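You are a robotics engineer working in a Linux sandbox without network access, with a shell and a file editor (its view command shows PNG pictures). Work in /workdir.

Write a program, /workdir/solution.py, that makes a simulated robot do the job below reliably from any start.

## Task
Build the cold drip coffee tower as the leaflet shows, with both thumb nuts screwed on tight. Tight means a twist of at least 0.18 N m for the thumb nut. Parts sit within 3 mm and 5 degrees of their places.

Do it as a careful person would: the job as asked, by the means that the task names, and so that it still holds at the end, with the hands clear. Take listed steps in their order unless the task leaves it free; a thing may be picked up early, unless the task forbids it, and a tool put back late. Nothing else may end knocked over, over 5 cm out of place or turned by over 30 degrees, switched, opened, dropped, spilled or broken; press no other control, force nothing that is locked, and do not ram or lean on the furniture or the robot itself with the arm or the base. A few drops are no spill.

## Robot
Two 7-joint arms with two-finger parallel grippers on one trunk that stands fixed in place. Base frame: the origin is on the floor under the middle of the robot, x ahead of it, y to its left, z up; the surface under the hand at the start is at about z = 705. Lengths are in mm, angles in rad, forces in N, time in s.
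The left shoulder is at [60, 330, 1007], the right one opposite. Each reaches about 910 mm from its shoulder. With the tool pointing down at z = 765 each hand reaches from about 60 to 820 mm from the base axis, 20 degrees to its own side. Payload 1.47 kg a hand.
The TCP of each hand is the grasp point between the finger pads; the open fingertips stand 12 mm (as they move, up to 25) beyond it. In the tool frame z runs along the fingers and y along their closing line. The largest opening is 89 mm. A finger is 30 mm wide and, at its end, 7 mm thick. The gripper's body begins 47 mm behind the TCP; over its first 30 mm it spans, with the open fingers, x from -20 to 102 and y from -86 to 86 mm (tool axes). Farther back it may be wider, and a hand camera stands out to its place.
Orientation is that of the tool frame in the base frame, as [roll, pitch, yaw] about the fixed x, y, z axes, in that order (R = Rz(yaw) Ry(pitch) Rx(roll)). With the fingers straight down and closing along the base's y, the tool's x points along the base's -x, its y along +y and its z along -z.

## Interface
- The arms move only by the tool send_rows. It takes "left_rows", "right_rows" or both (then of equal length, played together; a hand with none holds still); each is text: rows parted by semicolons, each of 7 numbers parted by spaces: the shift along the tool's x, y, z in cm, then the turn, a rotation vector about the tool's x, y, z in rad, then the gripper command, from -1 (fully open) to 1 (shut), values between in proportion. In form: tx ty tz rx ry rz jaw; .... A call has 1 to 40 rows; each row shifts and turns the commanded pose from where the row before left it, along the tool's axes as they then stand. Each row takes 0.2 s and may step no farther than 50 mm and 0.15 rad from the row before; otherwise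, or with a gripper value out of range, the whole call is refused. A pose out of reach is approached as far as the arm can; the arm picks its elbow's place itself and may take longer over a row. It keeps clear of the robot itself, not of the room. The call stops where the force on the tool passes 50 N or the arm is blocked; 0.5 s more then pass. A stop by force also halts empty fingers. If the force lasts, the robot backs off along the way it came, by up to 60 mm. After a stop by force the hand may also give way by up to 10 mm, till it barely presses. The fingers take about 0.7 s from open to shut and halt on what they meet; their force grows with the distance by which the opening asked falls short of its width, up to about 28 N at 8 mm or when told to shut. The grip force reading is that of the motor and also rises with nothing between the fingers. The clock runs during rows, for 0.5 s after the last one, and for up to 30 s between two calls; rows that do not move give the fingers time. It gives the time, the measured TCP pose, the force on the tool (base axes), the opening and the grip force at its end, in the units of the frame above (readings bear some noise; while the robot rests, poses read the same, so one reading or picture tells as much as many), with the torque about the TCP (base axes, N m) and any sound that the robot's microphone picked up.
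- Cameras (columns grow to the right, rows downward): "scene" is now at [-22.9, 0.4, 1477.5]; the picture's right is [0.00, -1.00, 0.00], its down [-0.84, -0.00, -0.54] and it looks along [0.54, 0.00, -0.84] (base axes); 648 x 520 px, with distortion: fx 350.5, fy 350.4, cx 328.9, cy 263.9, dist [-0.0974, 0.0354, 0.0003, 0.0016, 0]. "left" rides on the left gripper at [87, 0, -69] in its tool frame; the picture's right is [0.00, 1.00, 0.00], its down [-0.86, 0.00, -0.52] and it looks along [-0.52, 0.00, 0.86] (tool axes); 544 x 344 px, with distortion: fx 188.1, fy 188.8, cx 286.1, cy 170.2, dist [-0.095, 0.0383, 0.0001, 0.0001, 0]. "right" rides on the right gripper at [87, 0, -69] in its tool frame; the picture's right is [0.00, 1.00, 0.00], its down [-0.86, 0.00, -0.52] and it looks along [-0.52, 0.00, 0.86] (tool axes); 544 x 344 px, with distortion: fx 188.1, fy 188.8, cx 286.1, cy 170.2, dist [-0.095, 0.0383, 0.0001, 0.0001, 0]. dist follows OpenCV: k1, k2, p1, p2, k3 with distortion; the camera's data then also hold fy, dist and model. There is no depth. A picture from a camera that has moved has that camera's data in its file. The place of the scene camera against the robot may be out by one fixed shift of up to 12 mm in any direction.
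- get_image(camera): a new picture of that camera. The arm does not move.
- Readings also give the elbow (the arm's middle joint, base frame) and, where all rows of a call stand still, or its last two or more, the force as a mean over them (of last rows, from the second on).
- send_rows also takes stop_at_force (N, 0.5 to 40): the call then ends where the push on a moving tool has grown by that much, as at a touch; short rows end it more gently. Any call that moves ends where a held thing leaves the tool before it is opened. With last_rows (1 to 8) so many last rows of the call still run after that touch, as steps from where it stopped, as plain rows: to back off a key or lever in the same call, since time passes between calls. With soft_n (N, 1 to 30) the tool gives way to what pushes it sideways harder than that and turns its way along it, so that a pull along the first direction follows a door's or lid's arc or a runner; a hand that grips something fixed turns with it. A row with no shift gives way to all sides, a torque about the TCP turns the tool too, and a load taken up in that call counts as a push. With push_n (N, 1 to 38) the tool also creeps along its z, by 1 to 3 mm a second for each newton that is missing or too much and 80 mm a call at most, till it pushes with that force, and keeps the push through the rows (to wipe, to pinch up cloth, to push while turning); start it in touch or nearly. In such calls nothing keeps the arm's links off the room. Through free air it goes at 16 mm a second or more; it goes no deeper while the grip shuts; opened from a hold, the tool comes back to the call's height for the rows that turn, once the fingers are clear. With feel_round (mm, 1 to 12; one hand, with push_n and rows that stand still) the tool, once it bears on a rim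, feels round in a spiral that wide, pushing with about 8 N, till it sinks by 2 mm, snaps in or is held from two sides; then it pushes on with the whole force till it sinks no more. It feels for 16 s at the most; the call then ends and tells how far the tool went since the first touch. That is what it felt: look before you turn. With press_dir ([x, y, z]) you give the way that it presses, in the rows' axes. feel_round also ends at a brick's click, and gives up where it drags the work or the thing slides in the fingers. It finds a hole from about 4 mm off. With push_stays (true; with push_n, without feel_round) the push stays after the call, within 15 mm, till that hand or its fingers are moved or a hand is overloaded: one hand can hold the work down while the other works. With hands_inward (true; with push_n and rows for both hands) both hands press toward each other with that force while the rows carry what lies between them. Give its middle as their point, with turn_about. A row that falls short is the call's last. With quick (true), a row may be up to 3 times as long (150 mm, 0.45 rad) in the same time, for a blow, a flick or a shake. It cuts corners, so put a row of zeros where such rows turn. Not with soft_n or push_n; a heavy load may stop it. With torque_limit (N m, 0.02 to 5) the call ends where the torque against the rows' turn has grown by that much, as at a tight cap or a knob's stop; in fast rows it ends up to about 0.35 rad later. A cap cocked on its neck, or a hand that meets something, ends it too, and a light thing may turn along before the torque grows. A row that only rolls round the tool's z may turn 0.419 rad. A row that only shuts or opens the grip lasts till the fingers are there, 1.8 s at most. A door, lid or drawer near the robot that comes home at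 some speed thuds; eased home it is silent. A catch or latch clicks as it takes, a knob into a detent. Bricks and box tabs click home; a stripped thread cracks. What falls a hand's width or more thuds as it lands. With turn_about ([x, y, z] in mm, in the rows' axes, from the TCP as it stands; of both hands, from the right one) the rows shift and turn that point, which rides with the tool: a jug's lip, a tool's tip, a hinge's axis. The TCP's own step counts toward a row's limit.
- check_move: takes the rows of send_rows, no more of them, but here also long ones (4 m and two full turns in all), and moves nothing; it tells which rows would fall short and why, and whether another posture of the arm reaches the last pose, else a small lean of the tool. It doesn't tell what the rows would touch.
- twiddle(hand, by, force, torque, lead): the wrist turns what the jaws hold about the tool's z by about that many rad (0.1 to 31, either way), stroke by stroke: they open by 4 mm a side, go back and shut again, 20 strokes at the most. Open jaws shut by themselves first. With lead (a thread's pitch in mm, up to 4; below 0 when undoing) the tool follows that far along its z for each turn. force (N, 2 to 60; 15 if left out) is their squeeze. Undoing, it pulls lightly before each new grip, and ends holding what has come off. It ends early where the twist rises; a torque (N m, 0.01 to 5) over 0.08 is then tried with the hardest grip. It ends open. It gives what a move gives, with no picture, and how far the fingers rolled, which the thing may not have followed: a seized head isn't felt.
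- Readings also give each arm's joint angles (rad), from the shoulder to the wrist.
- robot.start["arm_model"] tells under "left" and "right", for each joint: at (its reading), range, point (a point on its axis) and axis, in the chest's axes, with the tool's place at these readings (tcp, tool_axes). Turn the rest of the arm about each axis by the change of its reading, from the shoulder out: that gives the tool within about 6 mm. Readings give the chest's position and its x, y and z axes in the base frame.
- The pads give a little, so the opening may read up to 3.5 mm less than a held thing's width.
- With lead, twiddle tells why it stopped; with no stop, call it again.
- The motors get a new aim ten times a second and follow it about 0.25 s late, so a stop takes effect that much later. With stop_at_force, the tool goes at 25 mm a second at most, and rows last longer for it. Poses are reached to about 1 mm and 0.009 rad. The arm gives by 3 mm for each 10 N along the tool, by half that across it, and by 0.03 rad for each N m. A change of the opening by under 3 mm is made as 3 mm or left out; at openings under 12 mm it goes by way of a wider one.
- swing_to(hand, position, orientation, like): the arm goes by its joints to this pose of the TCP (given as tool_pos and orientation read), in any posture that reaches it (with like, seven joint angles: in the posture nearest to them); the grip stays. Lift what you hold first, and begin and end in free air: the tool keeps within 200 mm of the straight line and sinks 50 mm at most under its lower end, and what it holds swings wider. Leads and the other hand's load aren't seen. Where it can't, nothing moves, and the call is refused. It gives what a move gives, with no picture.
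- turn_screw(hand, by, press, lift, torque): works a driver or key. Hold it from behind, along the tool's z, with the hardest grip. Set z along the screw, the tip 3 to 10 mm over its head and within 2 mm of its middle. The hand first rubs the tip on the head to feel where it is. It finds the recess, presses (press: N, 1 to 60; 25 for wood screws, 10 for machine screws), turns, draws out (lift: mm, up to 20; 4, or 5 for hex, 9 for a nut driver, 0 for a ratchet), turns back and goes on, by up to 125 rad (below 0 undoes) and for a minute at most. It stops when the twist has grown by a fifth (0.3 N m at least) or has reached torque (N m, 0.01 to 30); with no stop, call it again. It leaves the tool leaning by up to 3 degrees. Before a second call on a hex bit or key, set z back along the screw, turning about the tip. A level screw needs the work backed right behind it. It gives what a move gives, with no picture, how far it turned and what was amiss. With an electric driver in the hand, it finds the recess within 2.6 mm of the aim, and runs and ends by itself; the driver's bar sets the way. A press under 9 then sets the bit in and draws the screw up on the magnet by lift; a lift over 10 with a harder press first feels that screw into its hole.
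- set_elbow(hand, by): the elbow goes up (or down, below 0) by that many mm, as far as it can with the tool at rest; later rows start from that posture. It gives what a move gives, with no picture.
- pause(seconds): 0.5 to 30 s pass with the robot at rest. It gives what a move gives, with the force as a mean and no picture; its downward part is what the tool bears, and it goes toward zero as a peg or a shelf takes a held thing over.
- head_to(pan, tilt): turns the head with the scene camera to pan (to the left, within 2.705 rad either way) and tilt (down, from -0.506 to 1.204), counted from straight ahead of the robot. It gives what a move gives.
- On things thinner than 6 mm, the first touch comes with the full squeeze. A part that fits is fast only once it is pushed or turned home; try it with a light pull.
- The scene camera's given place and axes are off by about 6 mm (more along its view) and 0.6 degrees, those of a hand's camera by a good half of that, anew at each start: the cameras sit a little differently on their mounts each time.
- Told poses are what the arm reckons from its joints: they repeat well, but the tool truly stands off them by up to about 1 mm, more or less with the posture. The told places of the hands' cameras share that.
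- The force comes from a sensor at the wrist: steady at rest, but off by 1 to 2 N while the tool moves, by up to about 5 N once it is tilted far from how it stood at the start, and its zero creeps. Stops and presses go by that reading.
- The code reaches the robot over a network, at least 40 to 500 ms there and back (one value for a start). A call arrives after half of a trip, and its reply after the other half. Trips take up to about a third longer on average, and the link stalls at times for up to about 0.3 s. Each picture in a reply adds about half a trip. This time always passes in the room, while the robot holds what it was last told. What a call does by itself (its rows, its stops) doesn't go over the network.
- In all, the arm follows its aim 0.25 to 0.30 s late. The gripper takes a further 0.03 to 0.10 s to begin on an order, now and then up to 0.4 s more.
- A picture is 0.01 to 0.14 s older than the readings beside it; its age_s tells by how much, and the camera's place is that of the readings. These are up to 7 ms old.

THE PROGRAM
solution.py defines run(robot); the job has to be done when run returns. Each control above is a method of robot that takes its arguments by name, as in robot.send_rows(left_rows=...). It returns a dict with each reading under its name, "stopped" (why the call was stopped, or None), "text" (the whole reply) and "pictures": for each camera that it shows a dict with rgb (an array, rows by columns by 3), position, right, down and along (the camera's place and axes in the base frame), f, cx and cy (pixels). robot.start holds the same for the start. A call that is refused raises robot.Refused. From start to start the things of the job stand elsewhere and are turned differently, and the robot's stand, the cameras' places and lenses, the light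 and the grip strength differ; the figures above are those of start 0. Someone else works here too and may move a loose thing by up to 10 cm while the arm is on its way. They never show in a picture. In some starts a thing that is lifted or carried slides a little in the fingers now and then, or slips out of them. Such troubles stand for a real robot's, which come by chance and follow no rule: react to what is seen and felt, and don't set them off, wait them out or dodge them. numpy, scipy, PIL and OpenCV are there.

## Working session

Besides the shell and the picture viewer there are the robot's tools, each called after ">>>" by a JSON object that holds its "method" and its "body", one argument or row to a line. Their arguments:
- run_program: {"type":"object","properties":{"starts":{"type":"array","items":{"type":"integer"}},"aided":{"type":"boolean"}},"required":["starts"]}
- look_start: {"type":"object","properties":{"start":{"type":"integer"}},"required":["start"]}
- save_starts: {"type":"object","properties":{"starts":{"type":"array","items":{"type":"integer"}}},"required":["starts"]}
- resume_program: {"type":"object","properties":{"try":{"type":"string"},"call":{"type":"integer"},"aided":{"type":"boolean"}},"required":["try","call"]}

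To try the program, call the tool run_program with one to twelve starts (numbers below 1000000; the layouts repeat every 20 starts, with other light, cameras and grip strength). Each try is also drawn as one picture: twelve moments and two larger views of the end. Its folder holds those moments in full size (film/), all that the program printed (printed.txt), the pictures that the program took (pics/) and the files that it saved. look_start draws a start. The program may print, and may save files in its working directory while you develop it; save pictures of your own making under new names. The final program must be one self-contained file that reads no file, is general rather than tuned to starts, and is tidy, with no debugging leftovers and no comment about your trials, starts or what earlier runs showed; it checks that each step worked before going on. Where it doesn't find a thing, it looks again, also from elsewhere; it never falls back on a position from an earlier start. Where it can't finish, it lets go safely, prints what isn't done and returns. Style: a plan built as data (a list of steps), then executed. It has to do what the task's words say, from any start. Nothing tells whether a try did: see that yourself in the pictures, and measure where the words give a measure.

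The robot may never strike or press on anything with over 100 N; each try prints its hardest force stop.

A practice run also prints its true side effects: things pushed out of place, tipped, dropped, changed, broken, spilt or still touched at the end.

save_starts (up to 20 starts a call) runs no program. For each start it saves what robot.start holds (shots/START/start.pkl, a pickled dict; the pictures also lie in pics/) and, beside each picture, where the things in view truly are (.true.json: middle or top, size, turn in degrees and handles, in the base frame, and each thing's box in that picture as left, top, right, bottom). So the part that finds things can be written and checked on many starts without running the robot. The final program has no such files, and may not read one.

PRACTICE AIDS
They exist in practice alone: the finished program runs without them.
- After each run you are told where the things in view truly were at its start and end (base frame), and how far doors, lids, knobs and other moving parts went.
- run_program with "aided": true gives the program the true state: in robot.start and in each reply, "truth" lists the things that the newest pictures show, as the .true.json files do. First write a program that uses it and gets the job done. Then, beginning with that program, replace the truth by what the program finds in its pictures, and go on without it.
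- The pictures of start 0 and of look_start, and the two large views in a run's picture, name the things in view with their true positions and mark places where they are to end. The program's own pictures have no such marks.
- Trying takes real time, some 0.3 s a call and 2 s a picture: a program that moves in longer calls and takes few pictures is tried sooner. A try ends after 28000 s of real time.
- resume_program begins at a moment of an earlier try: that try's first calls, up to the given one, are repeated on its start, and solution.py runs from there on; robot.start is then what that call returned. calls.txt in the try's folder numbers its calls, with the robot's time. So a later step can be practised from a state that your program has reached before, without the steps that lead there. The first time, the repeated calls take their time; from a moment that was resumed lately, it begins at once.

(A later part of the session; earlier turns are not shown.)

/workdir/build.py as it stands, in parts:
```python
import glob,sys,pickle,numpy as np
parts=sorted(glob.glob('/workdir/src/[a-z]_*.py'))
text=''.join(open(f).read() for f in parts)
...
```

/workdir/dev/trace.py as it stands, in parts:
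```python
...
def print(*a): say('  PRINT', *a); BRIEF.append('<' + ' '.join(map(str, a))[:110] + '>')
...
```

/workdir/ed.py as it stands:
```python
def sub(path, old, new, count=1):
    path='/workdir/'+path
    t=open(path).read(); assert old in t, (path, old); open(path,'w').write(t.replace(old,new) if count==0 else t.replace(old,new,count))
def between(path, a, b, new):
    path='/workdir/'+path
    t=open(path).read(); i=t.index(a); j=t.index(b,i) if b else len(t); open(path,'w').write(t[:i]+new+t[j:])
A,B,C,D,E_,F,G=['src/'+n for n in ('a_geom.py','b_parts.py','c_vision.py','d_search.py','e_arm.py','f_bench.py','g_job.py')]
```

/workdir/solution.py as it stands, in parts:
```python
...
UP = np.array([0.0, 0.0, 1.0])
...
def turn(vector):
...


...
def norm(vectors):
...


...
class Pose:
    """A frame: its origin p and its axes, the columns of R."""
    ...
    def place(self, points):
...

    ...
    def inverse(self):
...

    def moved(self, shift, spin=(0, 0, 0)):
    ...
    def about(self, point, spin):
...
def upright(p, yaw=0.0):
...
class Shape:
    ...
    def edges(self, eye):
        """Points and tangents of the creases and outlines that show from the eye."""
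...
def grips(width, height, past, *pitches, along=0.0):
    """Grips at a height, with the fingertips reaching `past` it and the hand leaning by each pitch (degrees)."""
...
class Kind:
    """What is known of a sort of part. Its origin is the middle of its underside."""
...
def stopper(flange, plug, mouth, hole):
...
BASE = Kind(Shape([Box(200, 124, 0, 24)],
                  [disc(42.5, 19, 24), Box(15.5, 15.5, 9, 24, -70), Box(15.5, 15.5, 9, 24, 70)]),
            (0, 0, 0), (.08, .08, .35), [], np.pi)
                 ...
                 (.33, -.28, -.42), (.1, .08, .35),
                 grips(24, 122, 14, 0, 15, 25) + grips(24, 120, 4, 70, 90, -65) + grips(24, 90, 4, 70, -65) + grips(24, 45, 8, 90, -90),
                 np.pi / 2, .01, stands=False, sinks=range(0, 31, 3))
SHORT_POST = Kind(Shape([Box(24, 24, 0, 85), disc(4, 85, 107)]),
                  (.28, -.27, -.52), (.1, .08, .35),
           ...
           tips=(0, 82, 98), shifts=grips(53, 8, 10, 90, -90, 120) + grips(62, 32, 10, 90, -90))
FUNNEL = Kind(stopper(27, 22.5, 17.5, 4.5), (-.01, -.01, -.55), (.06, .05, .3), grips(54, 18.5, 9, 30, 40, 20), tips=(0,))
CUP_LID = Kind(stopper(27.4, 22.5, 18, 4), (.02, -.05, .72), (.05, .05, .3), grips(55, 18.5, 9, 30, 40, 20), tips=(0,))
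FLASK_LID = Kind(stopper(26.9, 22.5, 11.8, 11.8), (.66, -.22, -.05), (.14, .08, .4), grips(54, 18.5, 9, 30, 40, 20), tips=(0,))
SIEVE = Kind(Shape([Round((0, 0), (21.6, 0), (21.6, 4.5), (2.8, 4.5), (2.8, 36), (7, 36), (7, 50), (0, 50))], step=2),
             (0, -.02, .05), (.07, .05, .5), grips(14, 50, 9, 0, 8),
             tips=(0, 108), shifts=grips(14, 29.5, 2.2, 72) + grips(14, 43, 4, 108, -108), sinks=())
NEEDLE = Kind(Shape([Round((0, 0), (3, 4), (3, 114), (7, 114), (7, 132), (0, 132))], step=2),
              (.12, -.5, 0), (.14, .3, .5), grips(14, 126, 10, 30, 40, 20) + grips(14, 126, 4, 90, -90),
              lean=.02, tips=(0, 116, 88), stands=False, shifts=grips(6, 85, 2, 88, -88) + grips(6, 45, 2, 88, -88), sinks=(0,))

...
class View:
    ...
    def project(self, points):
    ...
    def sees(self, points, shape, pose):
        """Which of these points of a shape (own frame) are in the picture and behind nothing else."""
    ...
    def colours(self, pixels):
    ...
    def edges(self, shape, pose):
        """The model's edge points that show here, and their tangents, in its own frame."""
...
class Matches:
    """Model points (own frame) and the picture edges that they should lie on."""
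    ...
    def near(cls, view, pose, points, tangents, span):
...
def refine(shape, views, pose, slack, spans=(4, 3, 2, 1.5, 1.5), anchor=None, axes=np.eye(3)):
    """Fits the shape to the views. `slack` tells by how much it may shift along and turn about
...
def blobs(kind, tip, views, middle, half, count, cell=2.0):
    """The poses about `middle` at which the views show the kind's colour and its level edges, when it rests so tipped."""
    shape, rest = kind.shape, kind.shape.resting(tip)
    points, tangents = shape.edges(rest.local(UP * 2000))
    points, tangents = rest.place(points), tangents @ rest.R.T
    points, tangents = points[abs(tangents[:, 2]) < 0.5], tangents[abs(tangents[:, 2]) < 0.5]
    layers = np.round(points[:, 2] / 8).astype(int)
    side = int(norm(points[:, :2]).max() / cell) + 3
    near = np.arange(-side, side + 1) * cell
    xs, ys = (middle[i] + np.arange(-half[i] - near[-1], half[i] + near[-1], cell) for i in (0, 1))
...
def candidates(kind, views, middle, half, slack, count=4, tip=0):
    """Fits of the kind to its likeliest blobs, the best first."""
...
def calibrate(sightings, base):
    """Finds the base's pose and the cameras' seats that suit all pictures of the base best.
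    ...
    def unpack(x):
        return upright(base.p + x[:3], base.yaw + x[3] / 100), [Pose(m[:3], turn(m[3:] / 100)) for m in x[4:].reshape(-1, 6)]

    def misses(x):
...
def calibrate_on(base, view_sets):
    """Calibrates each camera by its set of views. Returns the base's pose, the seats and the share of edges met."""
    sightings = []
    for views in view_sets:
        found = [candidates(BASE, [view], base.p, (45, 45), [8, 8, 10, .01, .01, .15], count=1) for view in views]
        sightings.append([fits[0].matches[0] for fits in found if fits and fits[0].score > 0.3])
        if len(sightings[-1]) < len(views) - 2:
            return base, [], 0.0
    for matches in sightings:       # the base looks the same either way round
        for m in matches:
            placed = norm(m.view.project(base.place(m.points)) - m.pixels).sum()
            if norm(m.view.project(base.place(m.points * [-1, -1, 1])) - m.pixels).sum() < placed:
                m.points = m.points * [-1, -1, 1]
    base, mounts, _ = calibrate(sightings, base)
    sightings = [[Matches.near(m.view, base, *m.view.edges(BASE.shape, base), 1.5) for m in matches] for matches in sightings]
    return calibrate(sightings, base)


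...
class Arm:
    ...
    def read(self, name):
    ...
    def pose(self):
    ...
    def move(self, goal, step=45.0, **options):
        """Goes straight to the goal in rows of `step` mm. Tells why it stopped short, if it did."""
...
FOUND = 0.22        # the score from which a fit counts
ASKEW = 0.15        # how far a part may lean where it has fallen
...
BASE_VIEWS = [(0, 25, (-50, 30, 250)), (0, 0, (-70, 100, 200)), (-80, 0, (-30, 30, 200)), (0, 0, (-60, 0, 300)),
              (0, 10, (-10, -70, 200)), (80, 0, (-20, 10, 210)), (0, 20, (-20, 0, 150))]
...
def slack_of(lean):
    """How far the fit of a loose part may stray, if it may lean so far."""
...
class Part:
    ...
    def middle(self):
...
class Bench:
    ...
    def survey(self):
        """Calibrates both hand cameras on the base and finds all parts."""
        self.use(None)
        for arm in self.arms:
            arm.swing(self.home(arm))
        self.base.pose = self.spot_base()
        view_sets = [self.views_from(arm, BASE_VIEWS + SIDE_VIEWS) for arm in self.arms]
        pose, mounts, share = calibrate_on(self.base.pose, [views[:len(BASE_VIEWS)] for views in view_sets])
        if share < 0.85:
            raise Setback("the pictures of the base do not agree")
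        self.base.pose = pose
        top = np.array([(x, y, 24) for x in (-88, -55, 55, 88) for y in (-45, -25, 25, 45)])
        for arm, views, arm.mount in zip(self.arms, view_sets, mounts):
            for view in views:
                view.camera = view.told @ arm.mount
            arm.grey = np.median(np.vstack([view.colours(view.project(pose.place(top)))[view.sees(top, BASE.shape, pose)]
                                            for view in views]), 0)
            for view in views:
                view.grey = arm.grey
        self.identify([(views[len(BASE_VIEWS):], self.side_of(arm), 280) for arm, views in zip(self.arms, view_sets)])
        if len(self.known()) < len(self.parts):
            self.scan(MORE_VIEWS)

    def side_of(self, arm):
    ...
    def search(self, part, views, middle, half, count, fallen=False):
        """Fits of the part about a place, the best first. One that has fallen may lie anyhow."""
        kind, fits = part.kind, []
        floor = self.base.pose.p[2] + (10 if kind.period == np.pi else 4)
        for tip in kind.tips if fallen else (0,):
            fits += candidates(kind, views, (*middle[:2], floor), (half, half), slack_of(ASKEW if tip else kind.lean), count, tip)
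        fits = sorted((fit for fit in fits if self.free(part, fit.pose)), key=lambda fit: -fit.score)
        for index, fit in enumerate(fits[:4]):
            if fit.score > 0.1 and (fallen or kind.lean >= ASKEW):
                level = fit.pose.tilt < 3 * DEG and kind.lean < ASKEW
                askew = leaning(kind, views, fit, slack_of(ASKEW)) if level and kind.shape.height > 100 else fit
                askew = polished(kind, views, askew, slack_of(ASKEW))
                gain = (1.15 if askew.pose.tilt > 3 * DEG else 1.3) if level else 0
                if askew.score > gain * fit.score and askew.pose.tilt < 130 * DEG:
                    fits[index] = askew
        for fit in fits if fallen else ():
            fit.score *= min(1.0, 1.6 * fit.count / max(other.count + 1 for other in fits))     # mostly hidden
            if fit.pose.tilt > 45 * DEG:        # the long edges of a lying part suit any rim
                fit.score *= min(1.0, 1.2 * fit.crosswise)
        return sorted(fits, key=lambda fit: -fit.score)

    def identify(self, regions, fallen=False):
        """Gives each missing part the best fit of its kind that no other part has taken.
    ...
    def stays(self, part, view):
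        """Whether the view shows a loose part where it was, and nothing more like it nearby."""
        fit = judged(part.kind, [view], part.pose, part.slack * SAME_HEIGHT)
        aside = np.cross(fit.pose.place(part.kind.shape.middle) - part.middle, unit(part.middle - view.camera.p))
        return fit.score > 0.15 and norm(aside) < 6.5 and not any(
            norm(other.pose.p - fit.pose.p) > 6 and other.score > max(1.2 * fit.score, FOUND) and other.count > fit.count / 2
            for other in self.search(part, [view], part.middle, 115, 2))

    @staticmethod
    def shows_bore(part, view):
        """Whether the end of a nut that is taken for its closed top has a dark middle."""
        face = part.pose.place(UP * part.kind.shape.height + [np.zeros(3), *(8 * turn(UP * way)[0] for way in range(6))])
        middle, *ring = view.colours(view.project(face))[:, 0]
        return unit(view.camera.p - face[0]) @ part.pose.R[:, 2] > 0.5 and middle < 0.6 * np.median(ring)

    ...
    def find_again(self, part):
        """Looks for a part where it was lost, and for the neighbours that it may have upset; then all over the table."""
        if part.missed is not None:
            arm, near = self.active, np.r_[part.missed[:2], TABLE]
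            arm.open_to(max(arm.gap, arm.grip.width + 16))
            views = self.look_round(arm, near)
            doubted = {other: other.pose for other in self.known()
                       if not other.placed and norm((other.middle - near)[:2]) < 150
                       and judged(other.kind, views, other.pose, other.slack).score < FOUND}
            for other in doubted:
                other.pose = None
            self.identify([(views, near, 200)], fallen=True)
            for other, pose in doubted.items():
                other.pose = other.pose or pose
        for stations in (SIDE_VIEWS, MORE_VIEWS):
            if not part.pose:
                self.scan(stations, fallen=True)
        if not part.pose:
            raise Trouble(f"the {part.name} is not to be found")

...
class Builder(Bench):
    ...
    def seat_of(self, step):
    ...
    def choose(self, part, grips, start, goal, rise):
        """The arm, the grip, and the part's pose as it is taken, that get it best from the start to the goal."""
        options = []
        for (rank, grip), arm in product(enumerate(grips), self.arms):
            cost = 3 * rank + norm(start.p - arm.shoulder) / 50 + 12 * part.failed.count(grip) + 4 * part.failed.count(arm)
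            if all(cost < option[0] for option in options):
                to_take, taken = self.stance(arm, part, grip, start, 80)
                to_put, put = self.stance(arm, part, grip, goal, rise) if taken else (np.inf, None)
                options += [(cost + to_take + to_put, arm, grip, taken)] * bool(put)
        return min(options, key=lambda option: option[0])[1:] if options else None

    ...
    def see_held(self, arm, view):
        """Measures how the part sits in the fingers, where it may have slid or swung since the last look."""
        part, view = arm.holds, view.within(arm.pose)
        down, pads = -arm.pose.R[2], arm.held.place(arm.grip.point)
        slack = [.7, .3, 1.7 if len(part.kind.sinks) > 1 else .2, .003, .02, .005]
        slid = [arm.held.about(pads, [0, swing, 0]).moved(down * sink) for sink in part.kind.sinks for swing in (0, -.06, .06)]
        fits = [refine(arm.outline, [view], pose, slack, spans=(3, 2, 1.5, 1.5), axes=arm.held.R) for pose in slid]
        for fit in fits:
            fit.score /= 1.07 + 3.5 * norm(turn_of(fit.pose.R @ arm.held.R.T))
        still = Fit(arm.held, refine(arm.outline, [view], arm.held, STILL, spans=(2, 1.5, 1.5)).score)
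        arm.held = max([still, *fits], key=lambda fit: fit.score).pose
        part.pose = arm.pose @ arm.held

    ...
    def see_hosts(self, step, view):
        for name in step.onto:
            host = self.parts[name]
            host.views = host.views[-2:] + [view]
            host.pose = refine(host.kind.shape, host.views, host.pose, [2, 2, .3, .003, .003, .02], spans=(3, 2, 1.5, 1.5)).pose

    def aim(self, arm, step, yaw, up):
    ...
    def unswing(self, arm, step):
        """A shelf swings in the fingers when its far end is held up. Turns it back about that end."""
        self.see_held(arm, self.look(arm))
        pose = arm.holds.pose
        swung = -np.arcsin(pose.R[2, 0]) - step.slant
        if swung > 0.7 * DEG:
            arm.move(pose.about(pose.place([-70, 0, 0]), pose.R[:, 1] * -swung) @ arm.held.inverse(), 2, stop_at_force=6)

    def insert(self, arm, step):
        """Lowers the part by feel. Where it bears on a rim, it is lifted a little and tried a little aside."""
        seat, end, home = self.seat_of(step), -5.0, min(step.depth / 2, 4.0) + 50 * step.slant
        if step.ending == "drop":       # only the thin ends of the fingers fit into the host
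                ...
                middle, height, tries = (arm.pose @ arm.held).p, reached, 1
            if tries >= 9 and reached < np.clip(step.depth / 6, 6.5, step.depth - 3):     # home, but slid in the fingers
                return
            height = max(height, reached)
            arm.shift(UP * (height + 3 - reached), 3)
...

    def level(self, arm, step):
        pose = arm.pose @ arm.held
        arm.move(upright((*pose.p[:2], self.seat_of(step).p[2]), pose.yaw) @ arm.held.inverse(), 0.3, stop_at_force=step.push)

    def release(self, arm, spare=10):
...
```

```bash
cd /workdir; cat > tmp/e54.py <<'EOF'
import sys; sys.path.insert(0,'/workdir')
from ed import *
sub(B,'''                 grips(24, 122, 14, 0, 15, 25) + grips(24, 120, 4, 70, 90, -65) + grips(24, 90, 4, 70, -65) + grips(24, 45, 8, 90, -90),
''','''                 grips(24, 122, 14, 0, 15, 25) + grips(24, 120, 4, 70, 90, -65)
                 + grips(24, 90, 4, 70, -65) + grips(24, 45, 8, 90, -90),
''')
between(B,'FUNNEL = Kind(','SIEVE = Kind(','''FUNNEL = Kind(stopper(27, 22.5, 17.5, 4.5),
              (-.01, -.01, -.55), (.06, .05, .3), grips(54, 18.5, 9, 30, 40, 20), tips=(0,))
CUP_LID = Kind(stopper(27.4, 22.5, 18, 4),
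               (.02, -.05, .72), (.05, .05, .3), grips(55, 18.5, 9, 30, 40, 20), tips=(0,))
FLASK_LID = Kind(stopper(26.9, 22.5, 11.8, 11.8),
                 (.66, -.22, -.05), (.14, .08, .4), grips(54, 18.5, 9, 30, 40, 20), tips=(0,))
''')
sub(B,'''              lean=.02, tips=(0, 116, 88), stands=False, shifts=grips(6, 85, 2, 88, -88) + grips(6, 45, 2, 88, -88), sinks=(0,))''',
'''              lean=.02, tips=(0, 116, 88), stands=False, sinks=(0,),
              shifts=grips(6, 85, 2, 88, -88) + grips(6, 45, 2, 88, -88))''')
sub(D,'''    """The poses about `middle` at which the views show the kind's colour and its level edges, when it rests so tipped."""''',
'''    """The poses about `middle` at which the views show the colour and the level edges of the kind, so tipped."""''')
sub(D,'''        return upright(base.p + x[:3], base.yaw + x[3] / 100), [Pose(m[:3], turn(m[3:] / 100)) for m in x[4:].reshape(-1, 6)]
''','''        mounts = [Pose(m[:3], turn(m[3:] / 100)) for m in x[4:].reshape(-1, 6)]
        return upright(base.p + x[:3], base.yaw + x[3] / 100), mounts
''')
sub(D,'''    sightings = [[Matches.near(m.view, base, *m.view.edges(BASE.shape, base), 1.5) for m in matches] for matches in sightings]
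''','''    sightings = [[Matches.near(m.view, base, *m.view.edges(BASE.shape, base), 1.5) for m in matches]
                 for matches in sightings]
''')
sub(F,'''        self.identify([(views[len(BASE_VIEWS):], self.side_of(arm), 280) for arm, views in zip(self.arms, view_sets)])
''','''        self.identify([(views[len(BASE_VIEWS):], self.side_of(arm), 280) for arm, views in zip(self.arms, view_sets)])
''')
sub(F,'''            arm.grey = np.median(np.vstack([view.colours(view.project(pose.place(top)))[view.sees(top, BASE.shape, pose)]
                                            for view in views]), 0)
''','''            greys = [view.colours(view.project(pose.place(top)))[view.sees(top, BASE.shape, pose)] for view in views]
            arm.grey = np.median(np.vstack(greys), 0)
''')
sub(F,'''            fits += candidates(kind, views, (*middle[:2], floor), (half, half), slack_of(ASKEW if tip else kind.lean), count, tip)
''','''            slack = slack_of(ASKEW if tip else kind.lean)
            fits += candidates(kind, views, (*middle[:2], floor), (half, half), slack, count, tip)
''')
sub(F,'''            norm(other.pose.p - fit.pose.p) > 6 and other.score > max(1.2 * fit.score, FOUND) and other.count > fit.count / 2
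            for other in self.search(part, [view], part.middle, 115, 2))
''','''            norm(other.pose.p - fit.pose.p) > 6 and other.score > max(1.2 * fit.score, FOUND)
            and other.count > fit.count / 2 for other in self.search(part, [view], part.middle, 115, 2))
''')
sub(F,'''        face = part.pose.place(UP * part.kind.shape.height + [np.zeros(3), *(8 * turn(UP * way)[0] for way in range(6))])
''','''        spots = [np.zeros(3), *(8 * turn(UP * way)[0] for way in range(6))]
        face = part.pose.place(UP * part.kind.shape.height + spots)
''')
sub(F,'''        """Looks for a part where it was lost, and for the neighbours that it may have upset; then all over the table."""''',
'''        """Looks for a part, and the neighbours that it may have upset, where it was lost; then all over the table."""''')
sub(G,'''            cost = 3 * rank + norm(start.p - arm.shoulder) / 50 + 12 * part.failed.count(grip) + 4 * part.failed.count(arm)
''','''            cost = 3 * rank + norm(start.p - arm.shoulder) / 50
            cost += 12 * part.failed.count(grip) + 4 * part.failed.count(arm)
''')
sub(G,'''        slid = [arm.held.about(pads, [0, swing, 0]).moved(down * sink) for sink in part.kind.sinks for swing in (0, -.06, .06)]
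''','''        slid = [arm.held.about(pads, [0, swing, 0]).moved(down * sink)
                for sink, swing in product(part.kind.sinks, (0, -.06, .06))]
''')
sub(G,'''            host = self.parts[name]
            host.views = host.views[-2:] + [view]
            host.pose = refine(host.kind.shape, host.views, host.pose, [2, 2, .3, .003, .003, .02], spans=(3, 2, 1.5, 1.5)).pose
''','''            host, slack = self.parts[name], [2, 2, .3, .003, .003, .02]
            host.views = host.views[-2:] + [view]
            host.pose = refine(host.kind.shape, host.views, host.pose, slack, spans=(3, 2, 1.5, 1.5)).pose
''')
sub(G,'''            arm.move(pose.about(pose.place([-70, 0, 0]), pose.R[:, 1] * -swung) @ arm.held.inverse(), 2, stop_at_force=6)
''','''            level = pose.about(pose.place([-70, 0, 0]), pose.R[:, 1] * -swung)
            arm.move(level @ arm.held.inverse(), 2, stop_at_force=6)
''')
sub(G,'''            if tries >= 9 and reached < np.clip(step.depth / 6, 6.5, step.depth - 3):     # home, but slid in the fingers
                return
''','''            if tries >= 9 and reached < np.clip(step.depth / 6, 6.5, step.depth - 3):
                return      # it is home, but has slid in the fingers
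''')
sub(G,'''        arm.move(upright((*pose.p[:2], self.seat_of(step).p[2]), pose.yaw) @ arm.held.inverse(), 0.3, stop_at_force=step.push)
''','''        seated = upright((*pose.p[:2], self.seat_of(step).p[2]), pose.yaw)
        arm.move(seated @ arm.held.inverse(), 0.3, stop_at_force=step.push)
''')
EOF
python3 tmp/e54.py; python3 build.py; awk 'length>120{print FNR": "length": "$0}' solution.py
cat > tmp/unused.py <<'EOF'
import ast,re,collections
t=open('/workdir/solution.py').read(); tree=ast.parse(t)
names=collections.Counter()
for n in ast.walk(tree):
    if isinstance(n,ast.Name) and isinstance(n.ctx,ast.Load): names[n.id]+=1
    if isinstance(n,ast.Attribute) and isinstance(n.ctx,ast.Load): names[n.attr]+=1
for n in ast.walk(tree):
    if isinstance(n,(ast.FunctionDef,ast.ClassDef)) and not names[n.name] and not n.name.startswith('__'): print('unused def',n.name)
    if isinstance(n,(ast.Import,ast.ImportFrom)):
        for a in n.names:
            if not names[a.asname or a.name]: print('unused import',a.name)
    if isinstance(n,ast.Name) and isinstance(n.ctx,ast.Store) and not names[n.id] and n.id!='_': print('unused var',n.id,n.lineno)
    if isinstance(n,ast.Attribute) and isinstance(n.ctx,ast.Store) and not names[n.attr]: print('unused attr',n.attr,n.lineno)
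    if isinstance(n,ast.FunctionDef):
        used={m.id for m in ast.walk(n) if isinstance(m,ast.Name) and isinstance(m.ctx,ast.Load)}
        for a in n.args.args:
            if a.arg not in used and a.arg!='self': print('unused arg',n.name,a.arg)
        for m in ast.walk(n):
            if isinstance(m,ast.Name) and isinstance(m.ctx,ast.Store) and m.id not in used and m.id!='_': print('unused local',n.name,m.id)
EOF
python3 tmp/unused.py; grep -n -B1 -A0 "^# ------" solution.py | head -30; python3 - <<'EOF'
import re
t=open('/workdir/solution.py').read()
print([t[:m.start()].count('\n') for m in re.finditer(r'\n{4,}',t)])
EOF
```

```text
1502 lines
unused local calibrate_on mounts
unused def run
unused arg outlines eye
unused arg outlines step
36-
37:# ---------------------------------------------------------------- poses
--
103-
104:# ---------------------------------------------------------------- shapes
--
234-
235:# ---------------------------------------------------------------- the hand and the parts
--
330-
331:# ---------------------------------------------------------------- pictures
--
496-
497:# ---------------------------------------------------------------- searching and calibrating
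--
634-
635:# ---------------------------------------------------------------- arms
--
793-
794:# ---------------------------------------------------------------- the bench
--
1103-
1104:# ---------------------------------------------------------------- the job
[230]
```

```bash
cd /workdir; cat > tmp/e55.py <<'EOF'
import sys; sys.path.insert(0,'/workdir')
from ed import *
sub(D,'    base, mounts, _ = calibrate(sightings, base)\n','    base = calibrate(sightings, base)[0]\n')
t=open('/workdir/'+A).read().rstrip('\n')+'\n'; open('/workdir/'+A,'w').write(t)
EOF
python3 tmp/e55.py; python3 build.py; sed -n 226,237p solution.py; cp -r src src_041; python3 build.py trace
```

```text
1501 lines
        """Points and tangents of the creases and outlines that show from the eye."""
        lines = [(self.points, self.tangents)]
        lines += [line for body in self.solids for line in body.outlines(eye, self.step)]
        points, tangents = (np.vstack(column) for column in zip(*lines))
        shown = ~self.hides(points, eye) & (self.distance(points) < 0.5)
        return points[shown], tangents[shown]


# ---------------------------------------------------------------- the hand and the parts

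def finger_reach(gap):
    """How far the fingertips stand beyond the TCP."""
1602 lines
```

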